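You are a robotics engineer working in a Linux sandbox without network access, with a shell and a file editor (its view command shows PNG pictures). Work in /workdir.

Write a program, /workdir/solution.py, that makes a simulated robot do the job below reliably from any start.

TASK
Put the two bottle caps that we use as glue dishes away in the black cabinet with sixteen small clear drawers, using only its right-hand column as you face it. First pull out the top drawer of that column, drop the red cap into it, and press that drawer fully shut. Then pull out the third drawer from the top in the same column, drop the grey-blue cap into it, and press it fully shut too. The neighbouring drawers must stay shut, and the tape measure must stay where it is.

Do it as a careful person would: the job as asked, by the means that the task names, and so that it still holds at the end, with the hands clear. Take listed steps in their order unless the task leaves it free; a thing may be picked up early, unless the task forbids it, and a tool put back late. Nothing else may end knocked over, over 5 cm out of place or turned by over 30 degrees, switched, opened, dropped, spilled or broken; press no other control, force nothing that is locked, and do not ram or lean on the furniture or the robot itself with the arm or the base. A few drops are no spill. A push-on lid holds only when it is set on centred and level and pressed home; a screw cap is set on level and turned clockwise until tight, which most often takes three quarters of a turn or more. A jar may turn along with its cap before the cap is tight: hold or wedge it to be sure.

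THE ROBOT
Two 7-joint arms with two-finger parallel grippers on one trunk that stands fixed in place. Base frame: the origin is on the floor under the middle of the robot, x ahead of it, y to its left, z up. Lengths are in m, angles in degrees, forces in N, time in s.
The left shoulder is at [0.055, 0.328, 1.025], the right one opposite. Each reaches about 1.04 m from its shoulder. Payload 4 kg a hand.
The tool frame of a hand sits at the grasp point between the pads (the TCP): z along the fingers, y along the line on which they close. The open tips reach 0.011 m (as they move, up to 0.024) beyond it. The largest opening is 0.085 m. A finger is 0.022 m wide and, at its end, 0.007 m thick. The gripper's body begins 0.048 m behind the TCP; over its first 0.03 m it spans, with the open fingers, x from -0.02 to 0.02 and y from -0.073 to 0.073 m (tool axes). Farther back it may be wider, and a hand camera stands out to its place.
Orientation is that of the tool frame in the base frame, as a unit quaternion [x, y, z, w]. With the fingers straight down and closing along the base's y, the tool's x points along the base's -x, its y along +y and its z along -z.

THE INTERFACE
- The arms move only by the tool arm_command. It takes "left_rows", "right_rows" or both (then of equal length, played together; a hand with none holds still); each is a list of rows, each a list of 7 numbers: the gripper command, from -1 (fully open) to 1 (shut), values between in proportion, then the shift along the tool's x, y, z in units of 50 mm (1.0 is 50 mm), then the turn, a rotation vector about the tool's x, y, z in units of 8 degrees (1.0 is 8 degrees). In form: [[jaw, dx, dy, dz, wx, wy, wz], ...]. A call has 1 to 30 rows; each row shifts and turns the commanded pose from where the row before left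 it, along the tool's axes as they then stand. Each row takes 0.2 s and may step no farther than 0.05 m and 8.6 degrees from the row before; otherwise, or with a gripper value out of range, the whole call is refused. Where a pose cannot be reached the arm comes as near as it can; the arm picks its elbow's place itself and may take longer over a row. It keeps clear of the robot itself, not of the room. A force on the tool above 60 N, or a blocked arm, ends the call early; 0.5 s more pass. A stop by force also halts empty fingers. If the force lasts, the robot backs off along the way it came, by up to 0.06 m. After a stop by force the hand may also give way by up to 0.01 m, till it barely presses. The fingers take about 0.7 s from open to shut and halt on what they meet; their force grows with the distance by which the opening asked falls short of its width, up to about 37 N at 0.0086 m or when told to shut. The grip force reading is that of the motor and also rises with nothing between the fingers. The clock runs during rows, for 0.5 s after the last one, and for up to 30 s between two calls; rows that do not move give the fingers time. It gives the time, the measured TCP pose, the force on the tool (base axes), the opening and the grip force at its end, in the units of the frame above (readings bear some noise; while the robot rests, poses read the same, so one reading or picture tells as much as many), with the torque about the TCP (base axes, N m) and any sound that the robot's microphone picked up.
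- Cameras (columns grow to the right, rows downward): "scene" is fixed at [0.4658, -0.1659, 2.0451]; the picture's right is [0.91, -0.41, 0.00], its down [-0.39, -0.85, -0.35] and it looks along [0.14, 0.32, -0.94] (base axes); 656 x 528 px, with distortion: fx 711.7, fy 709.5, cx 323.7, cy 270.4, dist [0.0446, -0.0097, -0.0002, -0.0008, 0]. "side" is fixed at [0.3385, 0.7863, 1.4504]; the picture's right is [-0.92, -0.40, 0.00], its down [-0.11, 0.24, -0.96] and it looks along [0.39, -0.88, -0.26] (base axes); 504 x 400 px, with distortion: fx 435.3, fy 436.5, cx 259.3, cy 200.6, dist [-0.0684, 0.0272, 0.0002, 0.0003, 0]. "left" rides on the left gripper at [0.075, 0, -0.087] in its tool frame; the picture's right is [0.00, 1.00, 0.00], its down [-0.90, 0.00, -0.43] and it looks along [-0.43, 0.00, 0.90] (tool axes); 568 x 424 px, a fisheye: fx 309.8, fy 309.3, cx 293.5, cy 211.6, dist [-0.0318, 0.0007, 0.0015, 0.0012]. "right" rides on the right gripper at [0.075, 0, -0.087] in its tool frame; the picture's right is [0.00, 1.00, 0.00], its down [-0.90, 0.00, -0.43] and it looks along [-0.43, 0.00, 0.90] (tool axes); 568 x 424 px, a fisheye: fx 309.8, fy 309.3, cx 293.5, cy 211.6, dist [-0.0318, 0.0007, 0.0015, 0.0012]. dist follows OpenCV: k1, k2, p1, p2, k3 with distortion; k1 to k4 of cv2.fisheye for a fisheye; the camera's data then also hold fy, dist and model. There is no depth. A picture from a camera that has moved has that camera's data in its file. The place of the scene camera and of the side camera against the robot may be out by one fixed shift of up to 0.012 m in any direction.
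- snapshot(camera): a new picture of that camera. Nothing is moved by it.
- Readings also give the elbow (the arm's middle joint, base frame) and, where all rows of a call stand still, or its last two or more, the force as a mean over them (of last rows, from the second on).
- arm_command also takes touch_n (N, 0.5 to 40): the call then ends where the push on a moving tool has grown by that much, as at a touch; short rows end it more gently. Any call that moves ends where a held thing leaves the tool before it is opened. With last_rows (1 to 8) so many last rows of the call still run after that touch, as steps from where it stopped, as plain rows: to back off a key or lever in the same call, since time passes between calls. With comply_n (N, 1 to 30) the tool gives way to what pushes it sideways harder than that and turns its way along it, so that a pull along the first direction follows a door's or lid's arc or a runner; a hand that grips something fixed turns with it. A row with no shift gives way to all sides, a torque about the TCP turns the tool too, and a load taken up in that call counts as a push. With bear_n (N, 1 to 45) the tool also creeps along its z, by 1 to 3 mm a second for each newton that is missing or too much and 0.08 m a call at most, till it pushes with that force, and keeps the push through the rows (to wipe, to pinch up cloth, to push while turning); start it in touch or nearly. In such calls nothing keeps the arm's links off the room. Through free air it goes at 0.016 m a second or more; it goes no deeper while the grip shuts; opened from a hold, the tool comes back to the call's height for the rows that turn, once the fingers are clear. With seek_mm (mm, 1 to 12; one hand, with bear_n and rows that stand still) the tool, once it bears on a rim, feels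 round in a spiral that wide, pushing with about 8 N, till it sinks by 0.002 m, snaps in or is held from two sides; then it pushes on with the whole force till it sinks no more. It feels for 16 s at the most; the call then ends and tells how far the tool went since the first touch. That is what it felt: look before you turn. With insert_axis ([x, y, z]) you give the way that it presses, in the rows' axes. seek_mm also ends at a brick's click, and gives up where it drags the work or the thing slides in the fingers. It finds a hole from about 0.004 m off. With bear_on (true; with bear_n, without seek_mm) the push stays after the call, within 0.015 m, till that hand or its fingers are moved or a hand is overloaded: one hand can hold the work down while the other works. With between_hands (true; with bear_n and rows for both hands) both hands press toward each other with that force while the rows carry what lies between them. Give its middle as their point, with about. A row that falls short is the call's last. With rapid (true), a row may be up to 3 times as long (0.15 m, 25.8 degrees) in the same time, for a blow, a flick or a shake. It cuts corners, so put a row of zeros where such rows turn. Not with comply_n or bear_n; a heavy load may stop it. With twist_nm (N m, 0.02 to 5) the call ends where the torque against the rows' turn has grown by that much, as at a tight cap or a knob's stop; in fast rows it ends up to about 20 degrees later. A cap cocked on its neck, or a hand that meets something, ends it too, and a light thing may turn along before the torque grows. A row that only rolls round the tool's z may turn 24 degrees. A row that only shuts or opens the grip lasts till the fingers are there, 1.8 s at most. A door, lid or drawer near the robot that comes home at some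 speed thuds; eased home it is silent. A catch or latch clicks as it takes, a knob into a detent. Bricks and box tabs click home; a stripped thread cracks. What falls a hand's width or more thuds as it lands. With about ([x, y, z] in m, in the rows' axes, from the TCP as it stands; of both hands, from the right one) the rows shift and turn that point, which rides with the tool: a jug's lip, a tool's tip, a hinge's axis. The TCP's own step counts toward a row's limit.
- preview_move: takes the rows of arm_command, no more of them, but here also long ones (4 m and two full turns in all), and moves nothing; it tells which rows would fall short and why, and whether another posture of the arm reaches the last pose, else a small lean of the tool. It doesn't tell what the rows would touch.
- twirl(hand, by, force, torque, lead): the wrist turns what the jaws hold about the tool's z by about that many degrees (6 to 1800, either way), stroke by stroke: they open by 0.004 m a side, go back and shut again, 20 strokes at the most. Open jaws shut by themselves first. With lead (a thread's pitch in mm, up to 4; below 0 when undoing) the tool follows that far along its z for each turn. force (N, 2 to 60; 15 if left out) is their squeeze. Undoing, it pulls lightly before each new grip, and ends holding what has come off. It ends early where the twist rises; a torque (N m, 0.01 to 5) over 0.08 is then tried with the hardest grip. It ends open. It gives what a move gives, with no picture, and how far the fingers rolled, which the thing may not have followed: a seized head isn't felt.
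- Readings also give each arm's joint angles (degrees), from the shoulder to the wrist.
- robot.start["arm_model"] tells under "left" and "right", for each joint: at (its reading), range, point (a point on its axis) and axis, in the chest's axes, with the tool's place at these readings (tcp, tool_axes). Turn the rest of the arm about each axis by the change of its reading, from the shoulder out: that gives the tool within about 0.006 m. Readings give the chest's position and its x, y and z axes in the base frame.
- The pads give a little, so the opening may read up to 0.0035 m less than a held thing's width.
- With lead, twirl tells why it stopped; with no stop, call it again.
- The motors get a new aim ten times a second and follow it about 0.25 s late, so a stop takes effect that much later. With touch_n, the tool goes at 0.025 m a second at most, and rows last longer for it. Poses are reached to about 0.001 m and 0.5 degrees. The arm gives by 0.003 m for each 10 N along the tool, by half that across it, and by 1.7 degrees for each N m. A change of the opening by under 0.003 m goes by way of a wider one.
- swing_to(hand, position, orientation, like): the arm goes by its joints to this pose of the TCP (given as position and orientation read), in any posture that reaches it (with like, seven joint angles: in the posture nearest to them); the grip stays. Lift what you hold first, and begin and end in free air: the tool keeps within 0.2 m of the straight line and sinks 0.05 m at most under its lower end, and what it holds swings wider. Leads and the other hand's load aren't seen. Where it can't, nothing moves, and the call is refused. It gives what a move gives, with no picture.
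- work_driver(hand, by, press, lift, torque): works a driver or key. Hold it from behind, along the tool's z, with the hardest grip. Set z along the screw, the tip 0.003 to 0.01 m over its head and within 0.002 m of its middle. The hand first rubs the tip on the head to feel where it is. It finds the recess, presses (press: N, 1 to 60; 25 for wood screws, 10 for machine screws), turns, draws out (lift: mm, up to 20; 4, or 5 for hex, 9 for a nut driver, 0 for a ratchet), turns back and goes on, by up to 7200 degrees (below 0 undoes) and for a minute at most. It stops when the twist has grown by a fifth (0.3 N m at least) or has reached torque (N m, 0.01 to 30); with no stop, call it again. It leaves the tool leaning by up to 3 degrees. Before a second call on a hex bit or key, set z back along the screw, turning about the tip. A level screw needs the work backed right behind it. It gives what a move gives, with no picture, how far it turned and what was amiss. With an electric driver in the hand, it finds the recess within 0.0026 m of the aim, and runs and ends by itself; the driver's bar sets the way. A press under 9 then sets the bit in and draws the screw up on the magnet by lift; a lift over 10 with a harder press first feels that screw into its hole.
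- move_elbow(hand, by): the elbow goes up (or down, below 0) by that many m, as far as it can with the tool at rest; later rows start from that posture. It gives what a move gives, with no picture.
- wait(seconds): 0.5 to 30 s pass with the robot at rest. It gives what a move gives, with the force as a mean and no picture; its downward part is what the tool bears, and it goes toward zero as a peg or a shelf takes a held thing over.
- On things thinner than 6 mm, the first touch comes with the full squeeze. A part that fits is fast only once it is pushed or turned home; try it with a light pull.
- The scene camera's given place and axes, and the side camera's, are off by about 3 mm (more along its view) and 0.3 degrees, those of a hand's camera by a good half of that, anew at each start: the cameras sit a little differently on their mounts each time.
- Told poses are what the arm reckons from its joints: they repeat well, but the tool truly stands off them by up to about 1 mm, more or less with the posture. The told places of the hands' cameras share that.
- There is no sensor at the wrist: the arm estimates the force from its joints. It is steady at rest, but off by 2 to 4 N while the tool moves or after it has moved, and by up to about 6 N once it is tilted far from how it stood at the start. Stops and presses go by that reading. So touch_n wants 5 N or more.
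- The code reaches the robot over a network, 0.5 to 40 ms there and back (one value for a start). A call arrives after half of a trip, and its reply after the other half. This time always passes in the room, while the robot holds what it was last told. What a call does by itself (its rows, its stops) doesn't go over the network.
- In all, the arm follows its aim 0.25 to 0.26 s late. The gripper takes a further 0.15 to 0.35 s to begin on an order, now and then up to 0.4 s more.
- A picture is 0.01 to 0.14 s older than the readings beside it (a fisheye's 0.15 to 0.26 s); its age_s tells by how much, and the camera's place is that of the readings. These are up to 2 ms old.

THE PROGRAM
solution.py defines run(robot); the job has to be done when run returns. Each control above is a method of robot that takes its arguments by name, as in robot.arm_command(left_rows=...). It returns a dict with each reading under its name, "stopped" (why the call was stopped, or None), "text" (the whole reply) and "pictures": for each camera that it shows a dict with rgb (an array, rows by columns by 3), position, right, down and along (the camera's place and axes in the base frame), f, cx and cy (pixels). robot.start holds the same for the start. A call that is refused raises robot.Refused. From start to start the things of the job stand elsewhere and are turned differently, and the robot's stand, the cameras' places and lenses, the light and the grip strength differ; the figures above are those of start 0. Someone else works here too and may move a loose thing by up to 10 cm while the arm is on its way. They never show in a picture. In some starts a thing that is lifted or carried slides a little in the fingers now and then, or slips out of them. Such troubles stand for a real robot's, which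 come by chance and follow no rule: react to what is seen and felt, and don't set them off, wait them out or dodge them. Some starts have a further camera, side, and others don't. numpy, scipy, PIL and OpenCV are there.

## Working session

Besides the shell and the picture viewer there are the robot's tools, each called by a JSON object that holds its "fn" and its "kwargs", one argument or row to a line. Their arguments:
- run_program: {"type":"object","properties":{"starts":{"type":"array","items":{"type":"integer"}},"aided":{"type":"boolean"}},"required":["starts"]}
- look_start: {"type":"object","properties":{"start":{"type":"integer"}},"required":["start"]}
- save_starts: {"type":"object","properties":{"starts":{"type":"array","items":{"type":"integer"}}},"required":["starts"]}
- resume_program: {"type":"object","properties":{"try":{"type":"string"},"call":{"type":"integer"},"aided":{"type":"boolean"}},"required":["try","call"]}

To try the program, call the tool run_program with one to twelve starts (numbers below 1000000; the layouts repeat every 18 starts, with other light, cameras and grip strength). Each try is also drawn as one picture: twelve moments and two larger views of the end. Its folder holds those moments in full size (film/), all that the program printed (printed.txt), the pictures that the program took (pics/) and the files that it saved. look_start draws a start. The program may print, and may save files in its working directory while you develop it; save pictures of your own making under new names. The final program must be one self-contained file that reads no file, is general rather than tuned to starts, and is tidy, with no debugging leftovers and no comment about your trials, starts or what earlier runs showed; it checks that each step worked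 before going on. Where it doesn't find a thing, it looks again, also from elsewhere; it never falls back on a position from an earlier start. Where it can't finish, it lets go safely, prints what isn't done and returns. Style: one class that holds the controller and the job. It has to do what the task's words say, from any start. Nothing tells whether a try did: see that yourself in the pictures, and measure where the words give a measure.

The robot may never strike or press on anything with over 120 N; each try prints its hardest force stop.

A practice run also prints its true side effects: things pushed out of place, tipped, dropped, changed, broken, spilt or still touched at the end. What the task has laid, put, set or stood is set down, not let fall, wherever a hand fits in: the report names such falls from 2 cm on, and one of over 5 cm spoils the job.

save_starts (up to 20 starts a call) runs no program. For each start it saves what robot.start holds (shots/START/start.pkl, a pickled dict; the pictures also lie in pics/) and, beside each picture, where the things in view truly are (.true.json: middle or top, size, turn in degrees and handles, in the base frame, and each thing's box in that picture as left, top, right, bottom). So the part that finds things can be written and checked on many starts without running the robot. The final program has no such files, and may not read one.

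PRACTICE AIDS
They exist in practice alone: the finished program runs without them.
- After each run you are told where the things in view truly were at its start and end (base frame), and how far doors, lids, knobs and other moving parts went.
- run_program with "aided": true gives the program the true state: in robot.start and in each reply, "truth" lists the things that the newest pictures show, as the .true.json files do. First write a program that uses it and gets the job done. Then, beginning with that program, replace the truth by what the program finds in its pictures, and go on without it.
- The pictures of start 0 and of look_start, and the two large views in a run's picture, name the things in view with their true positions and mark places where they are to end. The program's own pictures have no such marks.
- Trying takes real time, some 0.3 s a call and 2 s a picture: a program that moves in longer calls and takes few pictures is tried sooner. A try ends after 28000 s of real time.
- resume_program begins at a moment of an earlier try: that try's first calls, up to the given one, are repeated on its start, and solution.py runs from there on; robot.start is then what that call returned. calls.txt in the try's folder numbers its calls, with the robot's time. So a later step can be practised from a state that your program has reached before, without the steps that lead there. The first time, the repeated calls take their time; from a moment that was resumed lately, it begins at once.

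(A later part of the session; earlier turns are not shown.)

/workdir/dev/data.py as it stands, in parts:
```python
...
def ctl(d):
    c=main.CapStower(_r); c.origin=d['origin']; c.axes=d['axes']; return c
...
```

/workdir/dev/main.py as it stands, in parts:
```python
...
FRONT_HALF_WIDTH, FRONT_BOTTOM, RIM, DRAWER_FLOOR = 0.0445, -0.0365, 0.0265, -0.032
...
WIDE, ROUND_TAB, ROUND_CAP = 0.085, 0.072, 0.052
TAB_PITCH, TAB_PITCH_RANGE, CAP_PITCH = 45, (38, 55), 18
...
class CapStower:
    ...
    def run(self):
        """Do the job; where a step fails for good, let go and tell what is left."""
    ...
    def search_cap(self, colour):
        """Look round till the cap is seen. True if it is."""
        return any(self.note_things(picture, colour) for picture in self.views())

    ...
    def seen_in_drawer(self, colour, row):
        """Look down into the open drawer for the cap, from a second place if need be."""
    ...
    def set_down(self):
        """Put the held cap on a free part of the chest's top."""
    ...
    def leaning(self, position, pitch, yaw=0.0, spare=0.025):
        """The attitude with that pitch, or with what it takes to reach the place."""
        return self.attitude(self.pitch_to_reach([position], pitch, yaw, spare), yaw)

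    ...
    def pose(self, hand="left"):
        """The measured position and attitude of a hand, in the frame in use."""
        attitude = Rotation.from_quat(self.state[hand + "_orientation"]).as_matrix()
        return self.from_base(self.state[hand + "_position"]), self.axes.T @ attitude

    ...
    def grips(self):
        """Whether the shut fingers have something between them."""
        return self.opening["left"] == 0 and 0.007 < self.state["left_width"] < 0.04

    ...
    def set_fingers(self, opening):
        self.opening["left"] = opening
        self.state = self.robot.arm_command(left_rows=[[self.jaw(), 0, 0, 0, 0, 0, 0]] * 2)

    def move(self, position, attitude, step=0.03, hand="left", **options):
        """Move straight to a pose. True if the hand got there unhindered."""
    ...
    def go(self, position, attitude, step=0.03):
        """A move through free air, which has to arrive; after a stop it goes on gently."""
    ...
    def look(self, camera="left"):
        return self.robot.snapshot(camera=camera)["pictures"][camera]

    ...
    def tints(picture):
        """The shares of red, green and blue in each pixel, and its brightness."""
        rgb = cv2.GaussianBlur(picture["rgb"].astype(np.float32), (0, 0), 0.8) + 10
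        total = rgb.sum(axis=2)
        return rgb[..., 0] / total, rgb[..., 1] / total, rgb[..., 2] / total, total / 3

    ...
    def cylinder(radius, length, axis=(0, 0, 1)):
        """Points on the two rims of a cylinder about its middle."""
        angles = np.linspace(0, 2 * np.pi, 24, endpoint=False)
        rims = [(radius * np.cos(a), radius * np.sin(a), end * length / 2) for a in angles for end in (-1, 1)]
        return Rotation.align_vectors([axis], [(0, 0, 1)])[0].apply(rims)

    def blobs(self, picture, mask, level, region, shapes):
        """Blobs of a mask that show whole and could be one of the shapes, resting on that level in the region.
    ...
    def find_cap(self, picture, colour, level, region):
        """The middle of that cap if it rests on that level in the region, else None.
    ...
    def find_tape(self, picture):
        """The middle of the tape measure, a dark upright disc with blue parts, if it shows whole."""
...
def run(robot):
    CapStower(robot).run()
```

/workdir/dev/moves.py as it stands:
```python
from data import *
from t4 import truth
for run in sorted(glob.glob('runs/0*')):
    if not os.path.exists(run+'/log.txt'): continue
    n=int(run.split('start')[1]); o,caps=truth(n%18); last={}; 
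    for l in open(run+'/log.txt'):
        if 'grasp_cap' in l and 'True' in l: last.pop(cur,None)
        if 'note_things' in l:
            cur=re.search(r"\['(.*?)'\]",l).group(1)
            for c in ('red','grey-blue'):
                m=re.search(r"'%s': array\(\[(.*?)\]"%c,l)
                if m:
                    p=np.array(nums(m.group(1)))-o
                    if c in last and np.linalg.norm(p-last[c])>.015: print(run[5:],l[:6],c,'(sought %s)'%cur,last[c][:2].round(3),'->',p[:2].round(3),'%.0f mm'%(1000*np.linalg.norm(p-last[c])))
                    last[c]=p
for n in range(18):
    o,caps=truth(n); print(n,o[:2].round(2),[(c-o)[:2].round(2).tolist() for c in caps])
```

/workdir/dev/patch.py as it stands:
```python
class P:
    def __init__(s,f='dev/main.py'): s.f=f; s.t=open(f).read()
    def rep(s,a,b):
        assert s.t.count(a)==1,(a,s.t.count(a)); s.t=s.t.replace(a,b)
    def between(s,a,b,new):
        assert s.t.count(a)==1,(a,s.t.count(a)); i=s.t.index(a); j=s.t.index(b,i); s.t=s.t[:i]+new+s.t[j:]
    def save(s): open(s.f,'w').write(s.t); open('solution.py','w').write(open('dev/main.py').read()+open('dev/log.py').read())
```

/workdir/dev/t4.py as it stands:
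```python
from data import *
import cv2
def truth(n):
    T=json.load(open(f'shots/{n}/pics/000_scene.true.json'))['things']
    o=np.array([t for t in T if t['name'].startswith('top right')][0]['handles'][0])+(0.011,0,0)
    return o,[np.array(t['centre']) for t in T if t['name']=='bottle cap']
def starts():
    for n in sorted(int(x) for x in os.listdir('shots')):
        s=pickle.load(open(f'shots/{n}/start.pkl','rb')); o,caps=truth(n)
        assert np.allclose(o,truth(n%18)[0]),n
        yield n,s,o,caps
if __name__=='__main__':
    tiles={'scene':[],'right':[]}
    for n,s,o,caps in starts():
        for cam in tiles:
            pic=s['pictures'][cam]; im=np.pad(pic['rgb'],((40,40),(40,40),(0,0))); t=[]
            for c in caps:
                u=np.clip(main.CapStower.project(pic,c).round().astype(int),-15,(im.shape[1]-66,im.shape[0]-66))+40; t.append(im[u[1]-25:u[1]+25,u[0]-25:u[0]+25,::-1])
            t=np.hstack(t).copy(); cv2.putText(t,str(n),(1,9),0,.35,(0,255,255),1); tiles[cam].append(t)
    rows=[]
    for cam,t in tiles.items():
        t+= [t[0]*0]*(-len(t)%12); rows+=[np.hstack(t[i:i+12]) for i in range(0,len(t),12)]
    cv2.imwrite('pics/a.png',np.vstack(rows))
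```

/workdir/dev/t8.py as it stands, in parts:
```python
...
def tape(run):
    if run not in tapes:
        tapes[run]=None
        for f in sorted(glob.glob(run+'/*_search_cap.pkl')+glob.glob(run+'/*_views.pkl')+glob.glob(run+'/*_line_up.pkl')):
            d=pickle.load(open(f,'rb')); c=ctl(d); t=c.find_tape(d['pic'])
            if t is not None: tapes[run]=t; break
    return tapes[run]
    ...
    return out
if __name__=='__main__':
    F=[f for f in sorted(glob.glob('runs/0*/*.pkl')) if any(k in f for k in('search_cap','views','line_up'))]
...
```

{"fn": "run_program", "kwargs": {
  "starts": [101,110]
}}

```text
start 101: the program ran to its end; ended at 159 s after 101 calls; force stops 0; side effects: none; picture: runs/012_start101/film.png
truly, at the start (base frame, m): top right small parts cabinet drawer middle [0.702, 0.225, 1.128], slid to 0.0 (shut 0.0, open 0.125); bottle cap middle [0.44, -0.079, 0.886], turned -57.0 degrees; top right small parts cabinet drawer inside top [0.704, 0.225, 1.111], turned -90.0 degrees; third right small parts cabinet drawer middle [0.702, 0.225, 0.982], slid to 0.0 (shut 0.0, open 0.125); bottle cap middle [0.464, -0.016, 0.886], turned -21.0 degrees; third right small parts cabinet drawer inside top [0.704, 0.225, 0.965], turned -90.0 degrees; second right small parts cabinet drawer middle [0.702, 0.225, 1.055], slid to 0.0 (shut 0.0, open 0.125); top third small parts cabinet drawer middle [0.702, 0.322, 1.128], slid to 0.0 (shut 0.0, open 0.125); second third small parts cabinet drawer middle [0.702, 0.322, 1.055], slid to 0.0 (shut 0.0, open 0.125); top second small parts cabinet drawer middle [0.702, 0.419, 1.128], slid to 0.0 (shut 0.0, open 0.125); second second small parts cabinet drawer middle [0.702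, 0.419, 1.055], slid to 0.0 (shut 0.0, open 0.125); third third small parts cabinet drawer middle [0.702, 0.322, 0.982], slid to 0.0 (shut 0.0, open 0.125); third second small parts cabinet drawer middle [0.702, 0.419, 0.982], slid to 0.0 (shut 0.0, open 0.125); top left small parts cabinet drawer middle [0.702, 0.516, 1.128], slid to 0.0 (shut 0.0, open 0.125); second left small parts cabinet drawer middle [0.702, 0.516, 1.055], slid to 0.0 (shut 0.0, open 0.125); bottom third small parts cabinet drawer middle [0.702, 0.322, 0.909], slid to 0.0 (shut 0.0, open 0.125)
truly, at the end (base frame, m): top right small parts cabinet drawer middle [0.702, 0.225, 1.128], slid to -0.0 (shut 0.0, open 0.125); bottle cap middle [0.726, 0.225, 1.117], turned -85.0 degrees; top right small parts cabinet drawer inside top [0.704, 0.225, 1.111], turned -90.0 degrees; third right small parts cabinet drawer middle [0.702, 0.225, 0.982], slid to -0.0 (shut 0.0, open 0.125); bottle cap middle [0.65, 0.242, 0.971], turned -16.0 degrees; second right small parts cabinet drawer middle [0.702, 0.225, 1.055], slid to 0.0 (shut 0.0, open 0.125); top third small parts cabinet drawer middle [0.702, 0.322, 1.128], slid to 0.0 (shut 0.0, open 0.125); second third small parts cabinet drawer middle [0.702, 0.322, 1.055], slid to 0.0 (shut 0.0, open 0.125); tape measure middle [0.62, 0.03, 0.913], turned -120.0 degrees; top second small parts cabinet drawer middle [0.702, 0.419, 1.128], slid to 0.0 (shut 0.0, open 0.125); third third small parts cabinet drawer middle [0.702, 0.322, 0.982], slid to 0.0 (shut 0.0, open 0.125); second second small parts cabinet drawer middle [0.702, 0.419, 1.055], slid to 0.0 (shut 0.0, open 0.125); bottom right small parts cabinet drawer middle [0.702, 0.225, 0.909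], slid to 0.0 (shut 0.0, open 0.125); bottom third small parts cabinet drawer middle [0.702, 0.322, 0.909], slid to 0.0 (shut 0.0, open 0.125); third second small parts cabinet drawer middle [0.702, 0.419, 0.982], slid to 0.0 (shut 0.0, open 0.125); top chest drawer middle [0.505, 0.19, 0.749], slid to 0.0 (shut 0.0, open 0.343)
truly, parts that move: top right small parts cabinet drawer slides from 0 (shut) to 125 (open) mm: 0 at the start, 0 to 120.8 on the way, -0 at the end; third right small parts cabinet drawer slides from 0 (shut) to 125 (open) mm: 0 at the start, 0 to 119.7 on the way, -0 at the end; second right small parts cabinet drawer slides from 0 (shut) to 125 (open) mm: 0 at the start, 0 to 0 on the way, 0 at the end; top third small parts cabinet drawer slides from 0 (shut) to 125 (open) mm: 0 at the start, 0 to 0 on the way, 0 at the end; second third small parts cabinet drawer slides from 0 (shut) to 125 (open) mm: 0 at the start, 0 to 0 on the way, 0 at the end; top second small parts cabinet drawer slides from 0 (shut) to 125 (open) mm: 0 at the start, 0 to 0 on the way, 0 at the end; second second small parts cabinet drawer slides from 0 (shut) to 125 (open) mm: 0 at the start, 0 to 0 on the way, 0 at the end; third third small parts cabinet drawer slides from 0 (shut) to 125 (open) mm: 0 at the start, 0 to 0 on the way, 0 at the end
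The top drawer is out by 120 mm.
red -0.078 0.09 0 [np.float64(0.943), array([-0.1  , -0.019, -0.026])]
red -0.12 0.05 0 [np.float64(0.952), array([-0.103, -0.019, -0.026])]
red -0.07 0.15 0 [np.float64(0.937), array([-0.098, -0.018, -0.026])]
red -0.07 0.22 0 []
red -0.1 0.1 60 [np.float64(0.94), array([-0.101, -0.019, -0.026])]
The red cap lies in the top drawer.
The top drawer is shut.
The third drawer is out by 120 mm.
grey-blue -0.078 0.09 0 [np.float64(0.588), array([-0.095,  0.016, -0.163])]
grey-blue -0.12 0.05 0 []
grey-blue -0.07 0.15 0 [np.float64(0.85), array([-0.096,  0.017, -0.172])]
grey-blue -0.07 0.22 0 [np.float64(0.896), array([-0.097,  0.016, -0.172])]
grey-blue -0.1 0.1 60 [np.float64(0.907), array([-0.096,  0.018, -0.172])]
The grey-blue cap lies in the third drawer.
The third drawer is shut.
Done: both caps are in their drawers, and the drawers are shut.

start 110: the program ran to its end; ended at 147 s after 95 calls; force stops 0; side effects: none; picture: runs/012_start110/film.png
truly, at the start (base frame, m): top right small parts cabinet drawer middle [0.852, 0.175, 1.128], slid to 0.0 (shut 0.0, open 0.125); bottle cap middle [0.538, -0.08, 0.886], turned -168.0 degrees; third right small parts cabinet drawer middle [0.852, 0.175, 0.982], slid to 0.0 (shut 0.0, open 0.125); bottle cap middle [0.567, 0.021, 0.886], turned 143.0 degrees; second right small parts cabinet drawer middle [0.852, 0.175, 1.055], slid to 0.0 (shut 0.0, open 0.125)
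truly, at the end (base frame, m): top right small parts cabinet drawer middle [0.852, 0.175, 1.128], slid to -0.0 (shut 0.0, open 0.125); bottle cap middle [0.799, 0.156, 1.117], turned -157.0 degrees; third right small parts cabinet drawer middle [0.852, 0.175, 0.982], slid to -0.0 (shut 0.0, open 0.125); bottle cap middle [0.825, 0.192, 0.971], turned 41.0 degrees; second right small parts cabinet drawer middle [0.852, 0.175, 1.055], slid to 0.0 (shut 0.0, open 0.125); top third small parts cabinet drawer middle [0.852, 0.272, 1.128], slid to 0.0 (shut 0.0, open 0.125); second third small parts cabinet drawer middle [0.852, 0.272, 1.055], slid to 0.0 (shut 0.0, open 0.125); third third small parts cabinet drawer middle [0.852, 0.272, 0.982], slid to 0.0 (shut 0.0, open 0.125); top second small parts cabinet drawer middle [0.852, 0.369, 1.128], slid to 0.0 (shut 0.0, open 0.125); second second small parts cabinet drawer middle [0.852, 0.369, 1.055], slid to 0.0 (shut 0.0, open 0.125); bottom right small parts cabinet drawer middle [0.852, 0.175, 0.909], slid to 0.0 (shut 0.0, open 0.125); bottom third small parts cabinet drawer middle [0.852, 0.272, 0.909], slid to 0.0 (shut 0.0, open 0.125); third second small parts cabinet drawer middle [0.852, 0.369, 0.982], slid to 0.0 (shut 0.0, open 0.125); top chest drawer middle [0.655, 0.14, 0.749], slid to 0.0 (shut 0.0, open 0.343)
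truly, parts that move: top right small parts cabinet drawer slides from 0 (shut) to 125 (open) mm: 0 at the start, 0 to 120.1 on the way, -0 at the end; third right small parts cabinet drawer slides from 0 (shut) to 125 (open) mm: 0 at the start, 0 to 119.3 on the way, -0 at the end; second right small parts cabinet drawer slides from 0 (shut) to 125 (open) mm: 0 at the start, 0 to 0 on the way, 0 at the end; top third small parts cabinet drawer slides from 0 (shut) to 125 (open) mm: 0 at the start, 0 to 0 on the way, 0 at the end; second third small parts cabinet drawer slides from 0 (shut) to 125 (open) mm: 0 at the start, 0 to 0 on the way, 0 at the end; third third small parts cabinet drawer slides from 0 (shut) to 125 (open) mm: 0 at the start, 0 to 0 on the way, 0 at the end; top second small parts cabinet drawer slides from 0 (shut) to 125 (open) mm: 0 at the start, 0 to 0 on the way, 0 at the end; second second small parts cabinet drawer slides from 0 (shut) to 125 (open) mm: 0 at the start, 0 to 0 on the way, 0 at the end
The top drawer is out by 120 mm.
red -0.078 0.09 0 [np.float64(0.843), array([-0.099, -0.021, -0.017])]
red -0.12 0.05 0 [np.float64(0.788), array([-0.096, -0.023, -0.026])]
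red -0.07 0.15 0 []
red -0.07 0.22 0 []
red -0.1 0.1 60 []
The red cap lies in the top drawer.
The top drawer is shut.
The third drawer is out by 119 mm.
grey-blue -0.078 0.09 0 [np.float64(0.983), array([-0.07 ,  0.013, -0.172])]
grey-blue -0.12 0.05 0 []
grey-blue -0.07 0.15 0 [np.float64(0.964), array([-0.069,  0.015, -0.172])]
grey-blue -0.07 0.22 0 [np.float64(0.859), array([-0.072,  0.015, -0.172])]
grey-blue -0.1 0.1 60 [np.float64(0.97), array([-0.07 ,  0.017, -0.172])]
The grey-blue cap lies in the third drawer.
The third drawer is shut.
Done: both caps are in their drawers, and the drawers are shut.
```

```bash
cd /workdir && ls runs/012_start101/*.pkl runs/012_start110/*.pkl | xargs -n1 basename | tr '\n' ' '; python3 - <<'E'
import sys; sys.path.insert(0,'dev')
from data import *
import cv2
rows=[]
for run in('runs/012_start101','runs/012_start110'):
    F=sorted(glob.glob(run+'/*seen_in*.pkl'))
    for k in(0,5):
        rows.append(np.hstack([pickle.load(open(f,'rb'))['pic']['rgb'][20:300,175:415,::-1] for f in F[k:k+5]]))
cv2.imwrite('pics/a.png',np.vstack(rows))
E
python3 dev/moves.py | grep 012_
```

```text
01_find_cabinet.pkl 02_measure_cabinet.pkl 03_views.pkl 04_views.pkl 05_views.pkl 06_views.pkl 07_views.pkl 08_line_up.pkl 09_line_up.pkl 10_seen_in_drawer.pkl 11_seen_in_drawer.pkl 12_seen_in_drawer.pkl 13_seen_in_drawer.pkl 14_seen_in_drawer.pkl 15_views.pkl 16_line_up.pkl 17_line_up.pkl 18_seen_in_drawer.pkl 19_seen_in_drawer.pkl 20_seen_in_drawer.pkl 21_seen_in_drawer.pkl 22_seen_in_drawer.pkl 01_find_cabinet.pkl 02_measure_cabinet.pkl 03_views.pkl 04_views.pkl 05_line_up.pkl 06_line_up.pkl 07_seen_in_drawer.pkl 08_seen_in_drawer.pkl 09_seen_in_drawer.pkl 10_seen_in_drawer.pkl 11_seen_in_drawer.pkl 12_views.pkl 13_line_up.pkl 14_line_up.pkl 15_seen_in_drawer.pkl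 16_seen_in_drawer.pkl 17_seen_in_drawer.pkl 18_seen_in_drawer.pkl 19_seen_in_drawer.pkl 
```

View /workdir/pics/a.png

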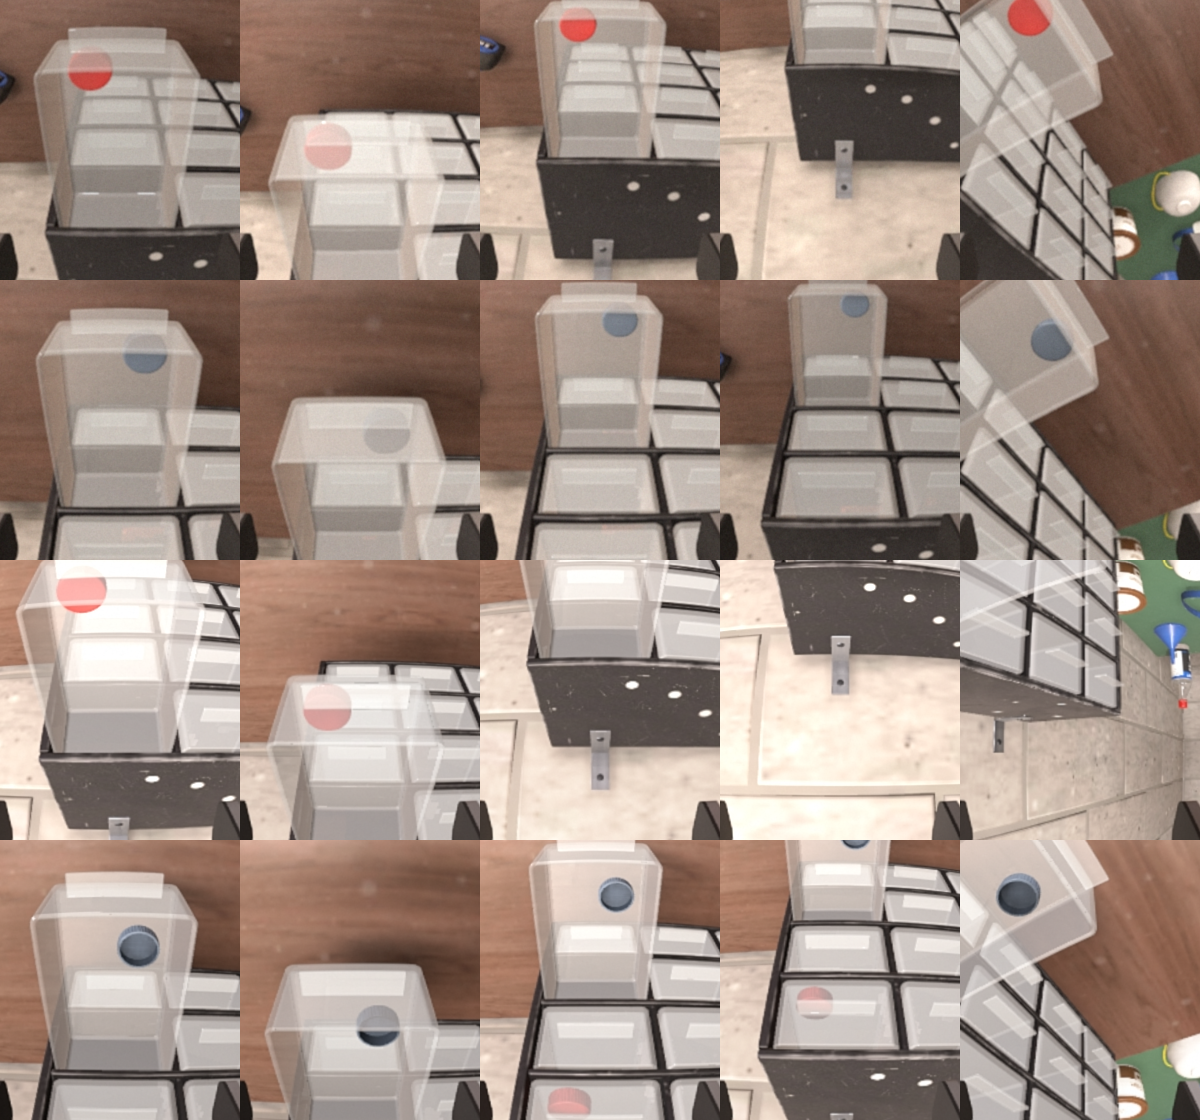

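```bash
cd /workdir && python3 - <<'E'
import sys,re; sys.path.insert(0,'dev')
from patch import P
p=P()
p.rep('''        """Look down into the open drawer for the cap, from a second place if need be."""''','''        """Look down into the open drawer for the cap, from other places too if need be."""''')
p.rep("for x, height in ((-0.078, 0.09), (-0.12, 0.05)):","for x, height in ((-0.078, 0.09), (-0.07, 0.15), (-0.12, 0.05)):")
p.rep("if self.find_cap(self.look(), colour, level + DRAWER_FLOOR, inside) is not None:","if self.find_cap(self.look(), colour, level + DRAWER_FLOOR, inside, least=0.75) is not None:")
p.rep("def find_cap(self, picture, colour, level, region):","def find_cap(self, picture, colour, level, region, least=0.85):")
p.rep("(0.65 if expected else 0.85)","(0.65 if expected else least)")
p.rep('''        A poorer match will do where the cap was seen last.''','''        Its outline has to agree that well at least; a poorer match will do where it was seen last.''')
p.between('''        released = self.grips() and self.lower_and_release(middle)''','''    def seen_in_drawer''','''        came_over = self.grips()
        if came_over:
            self.lower_and_release(middle)
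        self.holding = False
        self.caps.pop(colour, None)
        self.opening["left"] = WIDE
        return self.seen_in_drawer(colour, row) or (came_over and not self.search_cap(colour))

    def lower_and_release(self, middle):
        """Sink till the knuckles are at the drawer's rim, open a little and come up again.

        Where the hand meets something well above that, the cap is put back on the chest.
        """
        attitude = self.leaning(middle, CAP_PITCH, spare=0.012)
        lean = np.arccos(-attitude[2, 2])
        deepest = middle - (0, 0, 0.0205 * np.cos(lean) - 0.013 * np.sin(lean))
        self.move(deepest + (0, 0, 0.02), attitude, step=0.008, touch_n=7)
        if self.grips() and not self.move(deepest, attitude, step=0.002, touch_n=6):
            self.move(self.pose()[0] + (0, 0, 0.0015), attitude)
        if self.grips() and self.pose()[0][2] < deepest[2] + 0.015:
            self.holding = False
            self.set_fingers(self.state["left_width"] + 0.008)
        above = middle + (0, 0, 0.045)
        self.go(above, self.leaning(above, CAP_PITCH), step=0.015)
        if self.grips():
            self.set_down()

''')
p.save()
E
python3 - <<'E'
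import sys; sys.path.insert(0,'dev')
from data import *
import cv2
ims=[]
for f in sorted(glob.glob('runs/012_start101/0[3-6]*.pkl')):
    d=pickle.load(open(f,'rb')); c=ctl(d); pic=d['pic']
    red,_,blue,light=c.tints(pic); bl=blue-red>.12
    print(f,np.median(light),c.find_tape(pic))
    shapes=[c.cylinder(0.031,0.030,(np.cos(a),np.sin(a),0)) for a in np.arange(6)*np.pi/6]
    M=[]
    for k in (0.45,0.55,0.7,0.85):
        body=bl|((light<k*np.median(light))&(red-blue<.13)); body=main.binary_fill_holes(cv2.morphologyEx(body.astype(np.uint8),cv2.MORPH_CLOSE,np.ones((3,3)))); M.append(body)
        print('  ',k,[(round(a,2),m[:2].round(2),round(np.median(light[b])/np.median(light[r]),2),round(bl[b].mean(),2)) for a,m,b,r in c.blobs(pic,body,main.TABLE,main.WORKTOP,shapes)])
    if not ims: ims=[pic['rgb'][...,::-1],np.repeat((sum(m*60 for m in M))[...,None],3,2).astype(np.uint8)]
cv2.imwrite('pics/a.png',np.hstack(ims))
E
```

```text
runs/012_start101/03_views.pkl 106.94335 None
   0.45 [(np.float64(0.54), array([-0.02, -0.19]), np.float32(1.12), np.float64(0.54))]
   0.55 [(np.float64(0.6), array([-0.03, -0.19]), np.float32(1.02), np.float64(0.48))]
   0.7 [(np.float64(0.65), array([-0.03, -0.19]), np.float32(0.9), np.float64(0.41))]
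   0.85 [(np.float64(0.68), array([-0.02, -0.19]), np.float32(0.86), np.float64(0.32))]
runs/012_start101/04_views.pkl 111.95977 None
   0.45 []
   0.55 []
   0.7 [(np.float64(0.62), array([-0.03, -0.19]), np.float32(0.87), np.float64(0.38))]
   0.85 [(np.float64(0.59), array([-0.02, -0.19]), np.float32(0.86), np.float64(0.31))]
runs/012_start101/05_views.pkl 95.01163 None
   0.45 [(np.float64(0.65), array([-0.02, -0.18]), np.float32(1.12), np.float64(0.52))]
   0.55 [(np.float64(0.7), array([-0.02, -0.18]), np.float32(0.94), np.float64(0.43))]
   0.7 [(np.float64(0.72), array([-0.02, -0.18]), np.float32(0.87), np.float64(0.4))]
   0.85 [(np.float64(0.79), array([-0.02, -0.18]), np.float32(0.81), np.float64(0.33))]
runs/012_start101/06_views.pkl 104.074844 [-0.0293377  -0.18990652 -0.232     ]
   0.45 []
   0.55 []
   0.7 [(np.float64(0.68), array([-0.03, -0.19]), np.float32(0.76), np.float64(0.37))]
   0.85 []
```

View /workdir/pics/a.png

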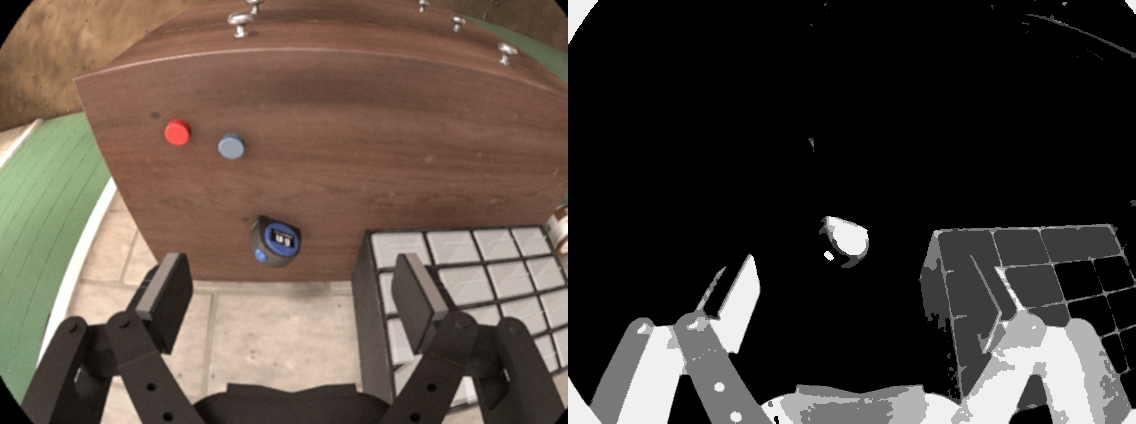

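```bash
cd /workdir && python3 - <<'E'
import sys,re; sys.path.insert(0,'dev')
from patch import P
p=P()
p.rep("dark = np.median(light[blob]) < 0.8 * np.median(light[ring])","dark = np.median(light[blob]) < np.median(light[ring])")
p.rep("for darkness in (0.45, 0.55, 0.7, 0.85):","for darkness in (0.45, 0.55, 0.7, 0.85, 1.05):")
p.save()
E
cat > dev/t7.py <<'E'
from data import *
from multiprocessing import Pool
def ev(run):
    T=[]
    for f in sorted(glob.glob(run+'/*_search_cap.pkl')+glob.glob(run+'/*_views.pkl')+glob.glob(run+'/*_line_up.pkl')):
        d=pickle.load(open(f,'rb')); c=ctl(d); T.append(c.find_tape(d['pic']))
    if not T: return ''
    G=np.array([t[:2] for t in T if t is not None]); m=np.median(G,0)
    return '%s first %s n %d/%d worst %.0f | '%(run[5:].replace('start',''),T[0] is not None,len(G),len(T),1000*np.linalg.norm(G-m,axis=1).max())
if __name__=='__main__':
    with Pool(2) as P: print(''.join(P.map(ev,sorted(glob.glob(sys.argv[1] if len(sys.argv)>1 else 'runs/0*')),1)))
E
python3 dev/t7.py
```

```text
004_0 first True n 3/6 worst 21 | 004_13 first True n 4/9 worst 4 | 005_1 first True n 4/6 worst 7 | 005_14 first True n 4/6 worst 8 | 005_2 first True n 3/6 worst 8 | 005_3 first True n 4/12 worst 5 | 005_5 first True n 3/6 worst 4 | 005_6 first True n 2/9 worst 3 | 005_7 first True n 3/6 worst 5 | 005_8 first True n 3/6 worst 9 | 006_22 first True n 3/9 worst 3 | 006_27 first True n 2/6 worst 3 | 006_28 first True n 4/6 worst 10 | 006_29 first True n 6/11 worst 9 | 006_30 first True n 3/6 worst 13 | 006_33 first False n 1/6 worst 0 | 006_34 first True n 7/12 worst 10 | 006_35 first True n 3/8 worst 15 | 009_114 first True n 10/25 worst 17 | 009_137 first True n 21/30 worst 16 | 009_20 first True n 19/35 worst 15 | 010_108 first True n 3/6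 worst 4 | 010_121 first True n 37/55 worst 12 | 010_132 first True n 21/34 worst 11 | 011_108 first True n 15/28 worst 14 | 011_121 first True n 25/35 worst 10 | 012_101 first True n 6/10 worst 19 | 012_110 first True n 4/7 worst 4 | 
```

```bash
cd /workdir && sed -n 1,400p dev/main.py
```

```text
"""Put two bottle caps away in the right-hand column of the small-parts cabinet.

The left hand does the work, guided by its own camera and by touch; the right hand stands aside.

Places on and around the cabinet are given in the cabinet's frame: its origin is on the front of
the top right drawer, at the middle of the pull tab; x points into the cabinet, y to the left and
z up. The hand's attitude is a pitch (the fingers' lean ahead from straight down) and a yaw (the
way they lean, from the cabinet's x). Lengths are in m, angles in degrees, forces in N.
"""
import cv2
import numpy as np
from scipy.ndimage import binary_fill_holes, map_coordinates
from scipy.optimize import minimize
from scipy.spatial.transform import Rotation

# The job: each cap, and its drawer's row counted from the top.
JOB = (("red", 0), ("grey-blue", 2))
ROW_NAMES = ("top", "second", "third", "bottom")

# The cabinet and its drawers; a drawer's heights are from its tab.
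COLUMN_PITCH, ROW_PITCH = 0.097, 0.073
FRONT_HALF_WIDTH, FRONT_BOTTOM, RIM, DRAWER_FLOOR = 0.0445, -0.0365, 0.0265, -0.032
TAB_WIDTH, TAB_LENGTH = 0.0555, 0.022
CABINET_SIDE, CABINET_TOP, CABINET_DEPTH, TABLE = 0.055, 0.035, 0.16, -0.263
TRAVEL, PULL, STAND_OFF = 0.125, 0.119, 0.036
EDGE_SETBACK = 0.0028

# The loose things, and the part of the chest's top on which they are looked for (x and y ranges).
CAP_RADIUS, CAP_HEIGHT = 0.0152, 0.012
TAPE_RADIUS, TAPE_HEIGHT = 0.042, 0.07
WORKTOP = ((-0.30, 0.17), (-0.46, 0.35))

# The hand: its openings and pitches for each use, and its shape with the fingers set for a cap,
# as boxes (lowest corner, highest corner) in the tool frame.
WIDE, ROUND_TAB, ROUND_CAP = 0.085, 0.072, 0.052
TAB_PITCH, TAB_PITCH_RANGE, CAP_PITCH = 45, (38, 55), 18
PAD_HALF_WIDTH = 0.011
HAND_BOXES = (
    ((-0.011, 0.026, -0.015), (0.011, 0.040, 0.016)),
    ((-0.011, 0.026, 0.016), (0.011, 0.034, 0.021)),
    ((-0.015, 0.026, -0.045), (0.015, 0.060, -0.016)),
    ((-0.020, 0.000, -0.085), (0.020, 0.071, -0.045)),
    ((-0.040, 0.000, -0.150), (0.040, 0.040, -0.095)),
    ((-0.057, 0.000, -0.120), (-0.030, 0.020, -0.080)),
    ((0.063, 0.000, -0.114), (0.098, 0.015, -0.081)),
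    ((0.035, 0.000, -0.172), (0.080, 0.045, -0.130)),
    ((-0.045, 0.000, -0.350), (0.045, 0.045, -0.150)),
)
WORK_POSTURE = (-60.0, -10.0, -110.0, 95.0, 30.0, 60.0, 130.0)

# Where the hand looks from: for the cabinet (base frame), and over the chest's top (x and y in the
# cabinet's frame, height above the chest, then pitch and yaw).
FIRST_VIEW = (0.32, 0.22, 1.27)
LOOKOUTS = (
    ((-0.27, -0.17, 0.25), 22, 0),
    ((-0.25, -0.28, 0.20), 30, -15),
    ((-0.25, 0.05, 0.22), 25, 0),
    ((-0.24, -0.12, 0.12), 35, 25),
    ((-0.25, 0.22, 0.22), 25, 10),
)

TRIES = 6


class CapStower:
    """The controller and the job."""

    def __init__(self, robot):
        self.robot = robot
        self.state = robot.start
        self.opening = {"left": WIDE, "right": WIDE}
        self.origin = np.zeros(3)
        self.axes = np.eye(3)
        self.cabinet_found = False
        self.open_row = None
        self.tab_pitch = TAB_PITCH
        self.caps = {}
        self.tape = None
        self.holding = False

        model = robot.start["arm_model"]["left"]
        shoulder, elbow, wrist = (np.array(model["point"][i]) for i in (1, 3, 5))
        self.shoulder = robot.start["chest position"] + shoulder @ np.array(robot.start["chest axes"])
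        upper_arm, forearm = np.linalg.norm(elbow - shoulder), np.linalg.norm(wrist - elbow)
        self.arm_stretched = upper_arm + forearm
        self.arm_folded = abs(upper_arm + forearm * np.exp(1j * np.radians(model["range"][3][1])))
        self.hand_length = np.linalg.norm(model["tcp"] - wrist)
        self.hand_points = self.sample_hand()
        flat_or_on_edge = [(0, 0, 1)] + [(np.cos(a), np.sin(a), 0) for a in np.arange(12) * np.pi / 12]
        self.cap_shapes = [self.cylinder(CAP_RADIUS, CAP_HEIGHT, axis) for axis in flat_or_on_edge]

    # ------------------------------------------------------------------ the job

    def run(self):
        """Do the job; where a step fails for good, let go and tell what is left."""
        left_to_do = list(JOB)
        try:
            self.get_ready()
            self.find_cabinet()
            while left_to_do:
                self.put_away(*left_to_do[0])
                left_to_do.pop(0)
            self.withdraw()
            print("Done: both caps are in their drawers, and the drawers are shut.")
        except (RuntimeError, self.robot.Refused) as trouble:
            print(f"Stopped: {trouble}.")
            self.give_up()
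            for colour, row in left_to_do:
                print(f"Not done: the {colour} cap is not shut away in the {ROW_NAMES[row]} drawer.")
            if self.open_row is not None:
                print(f"Not done: the {ROW_NAMES[self.open_row]} drawer is not shut.")

    def put_away(self, colour, row):
        """Open the drawer, bring the cap until it is seen inside, and shut the drawer."""
        self.open_drawer(row)
        for _ in range(TRIES):
            if not self.pick_up(colour):
                self.bring_into_the_open(colour, row)
            elif self.deliver(colour, row):
                print(f"The {colour} cap lies in the {ROW_NAMES[row]} drawer.")
                self.shut_drawer(row)
                return
        raise RuntimeError(f"the {colour} cap would not go into its drawer")

    def get_ready(self):
        """Stand the right hand aside and give the left wrist room to turn to the right."""
        self.move((0.25, -0.58, 1.22), self.attitude(0, -40), hand="right")
        self.move((FIRST_VIEW[0], self.pose()[0][1], FIRST_VIEW[2]), self.attitude(30))
        like = np.array(WORK_POSTURE)
        if self.state["left_joint angles"][0] > 0:
            like[:3] = like[0] + 180, -like[1], like[2] + 180
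        facing = self.attitude(TAB_PITCH)
        try:
            self.state = self.robot.swing_to(
                hand="left", position=list(FIRST_VIEW), like=like.tolist(),
                orientation=Rotation.from_matrix(facing).as_quat().tolist())
        except self.robot.Refused:
            print("The arm cannot swing to the working posture; it goes on as it stands.")
        self.go(FIRST_VIEW, facing)

    def withdraw(self):
        """Leave the hand open, well clear of the cabinet and the chest."""
        self.opening["left"] = WIDE
        self.go((-0.24, -0.03, 0.03), self.attitude(TAB_PITCH))

    def give_up(self):
        """Put down what is held, shut what is open and withdraw, each as far as it still goes."""
        steps = [self.let_go]
        if self.open_row is not None:
            steps.append(lambda: self.shut_drawer(self.open_row))
        if self.cabinet_found:
            steps.append(self.withdraw)
        for step in steps:
            try:
                step()
            except (RuntimeError, self.robot.Refused) as trouble:
                print(f"While letting go: {trouble}.")

    def let_go(self):
        """Set a held cap down on the chest, or else just open the fingers and back away."""
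        if self.holding and self.grips():
            self.set_down()
        else:
            self.set_fingers(max(self.opening["left"], self.state["left_width"] + 0.008))
            position, attitude = self.pose()
            self.move(position - 0.05 * attitude[:, 2], attitude, touch_n=10)

    # ------------------------------------------------------------------ the drawers

    def find_cabinet(self):
        """Find the cabinet from afar, measure it from close by and make its frame the one in use."""
        for shift, yaw in (((0, 0, 0), 0), ((0, -0.15, 0), 0), ((-0.04, 0.10, 0), 15), ((0, -0.10, 0), -25)):
            self.go(np.add(FIRST_VIEW, shift), self.attitude(TAB_PITCH, yaw))
            picture = self.look()
            place, match = self.fit_cabinet(picture, self.search_cabinet(picture))
            if match > 0.5:
                break
        else:
            raise RuntimeError("the cabinet is not to be seen")
        self.use_frame(place)
        self.cabinet_found = True
        self.measure_cabinet()

    def measure_cabinet(self):
        """Correct the cabinet's frame by a picture from close by."""
        for back in (0.13, 0.16, 0.10):
            self.travel((-back, 0, 0), self.attitude(TAB_PITCH))
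            yaw = np.degrees(np.arctan2(self.axes[1, 0], self.axes[0, 0]))
            place, match = self.fit_cabinet(self.look(), np.append(self.origin, yaw))
            if match > 0.5:
                self.use_frame(place)
                return
        raise RuntimeError("the cabinet's drawers cannot be made out from close by")

    def at_front(self, row, out=0.0):
        """The TCP's place with a fingertip each side of the tab, that far before the shut drawer's front."""
        return np.array([-self.fingertip_reach(ROUND_TAB, self.tab_pitch) - out, 0, 0.007 - row * ROW_PITCH])

    def open_drawer(self, row):
        """Pull the drawer out by its tab; where that fails, look again and try a little to one side."""
        stroke = [self.at_front(row), self.at_front(row, TRAVEL + STAND_OFF)]
        self.tab_pitch = np.clip(self.pitch_to_reach(stroke, TAB_PITCH, spare=0.012), *TAB_PITCH_RANGE)
        for aside in (0, 0.006, -0.006, 0):
            self.shift_frame((0, aside, 0))
            if self.pinch_tab(row) and self.pull_out(row):
                return
            if self.open_row is not None:
                self.shut_drawer(row)
            self.measure_cabinet()
        raise RuntimeError(f"the {ROW_NAMES[row]} drawer would not come out")

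    def pinch_tab(self, row):
        """Feel where the drawer's front is and close on the tab's two ends. True if the tab is held."""
        facing = self.attitude(self.tab_pitch)
        self.opening["left"] = ROUND_TAB
        self.travel(self.at_front(row, STAND_OFF), facing)
        if self.press(self.at_front(row), (1, 0, 0), 7):
            self.shift_frame((self.pose()[0][0] - self.at_front(row)[0], 0, 0))
            self.go(self.at_front(row, 0.0055), facing)
            self.set_fingers(TAB_WIDTH - 0.009)
            if self.pinches_tab():
                return True
            self.set_fingers(ROUND_TAB)
        self.go(self.at_front(row, STAND_OFF), facing)
        return False

    def pull_out(self, row):
        """Draw the pinched tab along the drawer's runner and let it go. True if the drawer came out."""
        facing = self.attitude(self.tab_pitch)
        self.open_row = row
        start = self.pose()[0]
        self.move(start - (0.012, 0, 0), facing, step=0.004, comply_n=4)
        self.shift_frame((0, self.pose()[0][1], 0))
        self.move((start[0] - PULL, 0, start[2]), facing, step=0.012, comply_n=4)
        pulled = start[0] - self.pose()[0][0]
        came_out = self.pinches_tab() and pulled > PULL - 0.008
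        self.set_fingers(ROUND_TAB)
        self.go(self.at_front(row, TRAVEL + STAND_OFF), facing)
        if came_out:
            print(f"The {ROW_NAMES[row]} drawer is out by {pulled * 1000:.0f} mm.")
        return came_out

    def shut_drawer(self, row):
        """Push on the front, a fingertip each side of the tab, till it stands where it was felt shut."""
        facing = self.attitude(self.tab_pitch)
        self.opening["left"] = ROUND_TAB
        self.travel(self.at_front(row, TRAVEL + STAND_OFF), facing)
        for force in (10, 15, 20):
            pressed = self.press(self.at_front(row), (1, 0, 0), force)
            gap = self.at_front(row)[0] - self.pose()[0][0]
            self.go(self.at_front(row, gap + STAND_OFF), facing, step=0.015)
            if pressed and gap < 0.0015:
                self.open_row = None
                print(f"The {ROW_NAMES[row]} drawer is shut.")
                return
        raise RuntimeError(f"the {ROW_NAMES[row]} drawer would not shut")

    # ------------------------------------------------------------------ the caps

    def pick_up(self, colour):
        """Find the cap and take it. False if it is hidden or has no room for the hand around it."""
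        if self.tape is None:
            self.search_tape()
        for _ in range(TRIES):
            if not self.search_cap(colour):
                return False
            grasp = self.line_up(colour)
            if grasp is None and colour in self.caps:
                return False
            if grasp is not None and self.grasp_cap(*grasp):
                return True
        raise RuntimeError(f"the {colour} cap cannot be gripped")

    def views(self):
        """Pictures of the chest's top, from one place after another."""
        self.opening["left"] = WIDE
        for place, pitch, yaw in LOOKOUTS:
            self.travel_leaning(np.add(place, (0, 0, TABLE)), pitch, yaw)
            yield self.look()
        yield self.look("scene")

    def search_cap(self, colour):
        """Look round till the cap is seen. True if it is."""
        return any(self.note_things(picture, colour) for picture in self.views())

    def search_tape(self):
        """Look round till the tape measure is seen, so that the hand can keep clear of it."""
        for picture in self.views():
            self.tape = self.find_tape(picture)
            if self.tape is not None:
                return

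    def line_up(self, colour):
        """Come over the cap, nearer and nearer, following it where it has been moved.

        Gives the grasp and the way to it; None if there is no room or the cap has gone from sight.
        """
        for _ in range(TRIES):
            cap = self.caps[colour]
            grasp = self.plan_grasp(colour)
            if grasp is None:
                return None
            position, attitude, way = grasp
            self.opening["left"] = ROUND_CAP
            for distance in (0.09, 0.035):
                if distance > 0.05:
                    self.travel(position - distance * way, attitude)
                else:
                    self.move(position - distance * way, attitude, step=0.01, touch_n=8)
                if not self.note_things(self.look(), colour):
                    self.move(position - 0.09 * way, attitude)
                    return None
                shift = self.caps[colour] - cap
                if np.linalg.norm(shift) > 0.01:
                    self.move(position - 0.09 * way, attitude)
                    break
                position, cap = position + shift, self.caps[colour]
            else:
                return position, attitude, way
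        raise RuntimeError(f"the {colour} cap does not keep still")

    def grasp_cap(self, position, attitude, way):
        """Go down till the fingertips touch the chest, close them just above it and lift."""
        self.move(position - 0.009 * way, attitude, step=0.005, touch_n=7)
        if self.press(position, (0, 0, -1), 6):
            rise = self.pose()[0][2] - position[2]
            self.move(position + (0, 0, rise + 0.0045), attitude)
            self.set_fingers(0.0)
            self.holding = self.grips()
            if self.holding:
                self.shift_frame((0, 0, rise))
            else:
                self.set_fingers(ROUND_CAP)
        self.move(position - 0.09 * way, attitude, step=0.02)
        self.holding = self.holding and self.grips()
        return self.holding

    def deliver(self, colour, row):
        """Lower the cap into the drawer as deep as the hand goes and let go. True if it is inside."""
        rim = RIM - row * ROW_PITCH
        middle = np.array([-0.078, 0, rim])
        above = middle + (0, 0, 0.045)
        self.travel_leaning(above - (0.055, 0.125, 0), CAP_PITCH, -5)
        if self.grips():
            self.travel_leaning(above, CAP_PITCH)
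        came_over = self.grips()
        if came_over:
            self.lower_and_release(middle)
        self.holding = False
        self.caps.pop(colour, None)
        self.opening["left"] = WIDE
        return self.seen_in_drawer(colour, row) or (came_over and not self.search_cap(colour))

    def lower_and_release(self, middle):
        """Sink till the knuckles are at the drawer's rim, open a little and come up again.

        Where the hand meets something well above that, the cap is put back on the chest.
        """
        attitude = self.leaning(middle, CAP_PITCH, spare=0.012)
        lean = np.arccos(-attitude[2, 2])
        deepest = middle - (0, 0, 0.0205 * np.cos(lean) - 0.013 * np.sin(lean))
        self.move(deepest + (0, 0, 0.02), attitude, step=0.008, touch_n=7)
        if self.grips() and not self.move(deepest, attitude, step=0.002, touch_n=6):
            self.move(self.pose()[0] + (0, 0, 0.0015), attitude)
        if self.grips() and self.pose()[0][2] < deepest[2] + 0.015:
            self.holding = False
            self.set_fingers(self.state["left_width"] + 0.008)
        above = middle + (0, 0, 0.045)
        self.go(above, self.leaning(above, CAP_PITCH), step=0.015)
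        if self.grips():
            self.set_down()

    def seen_in_drawer(self, colour, row):
        """Look down into the open drawer for the cap, from other places too if need be."""
        level = -row * ROW_PITCH
        inside = ((-TRAVEL, 0.02), (-FRONT_HALF_WIDTH, FRONT_HALF_WIDTH))
        for x, height in ((-0.078, 0.09), (-0.07, 0.15), (-0.12, 0.05)):
            self.travel_leaning((x, 0, level + RIM + height), CAP_PITCH)
            if self.find_cap(self.look(), colour, level + DRAWER_FLOOR, inside, least=0.75) is not None:
                return True
        return False

    def bring_into_the_open(self, colour, row):
        """The open drawer hides the cap or is in the hand's way: shut it while the cap is moved."""
        if self.seen_in_drawer(colour, row):
            return
        self.shut_drawer(row)
        if not self.pick_up(colour):
            state = "has no room for the hand around it" if colour in self.caps else "is nowhere to be seen"
            raise RuntimeError(f"the {colour} cap {state}")
        self.set_down()
        self.open_drawer(row)

    def set_down(self):
        """Put the held cap on a free part of the chest's top."""
        taken = list(self.caps.values()) + ([] if self.tape is None else [self.tape])
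        spots = [np.array([x, y, TABLE]) for x in (-0.20, -0.15) for y in (-0.16, -0.21, -0.26)]
        spot = max(spots, key=lambda s: min([0.11] + [np.linalg.norm((s - t)[:2]) for t in taken]))
        attitude = self.leaning(spot + (0, 0, 0.12), CAP_PITCH)
        self.travel(spot + (0, 0, 0.12), attitude)
```

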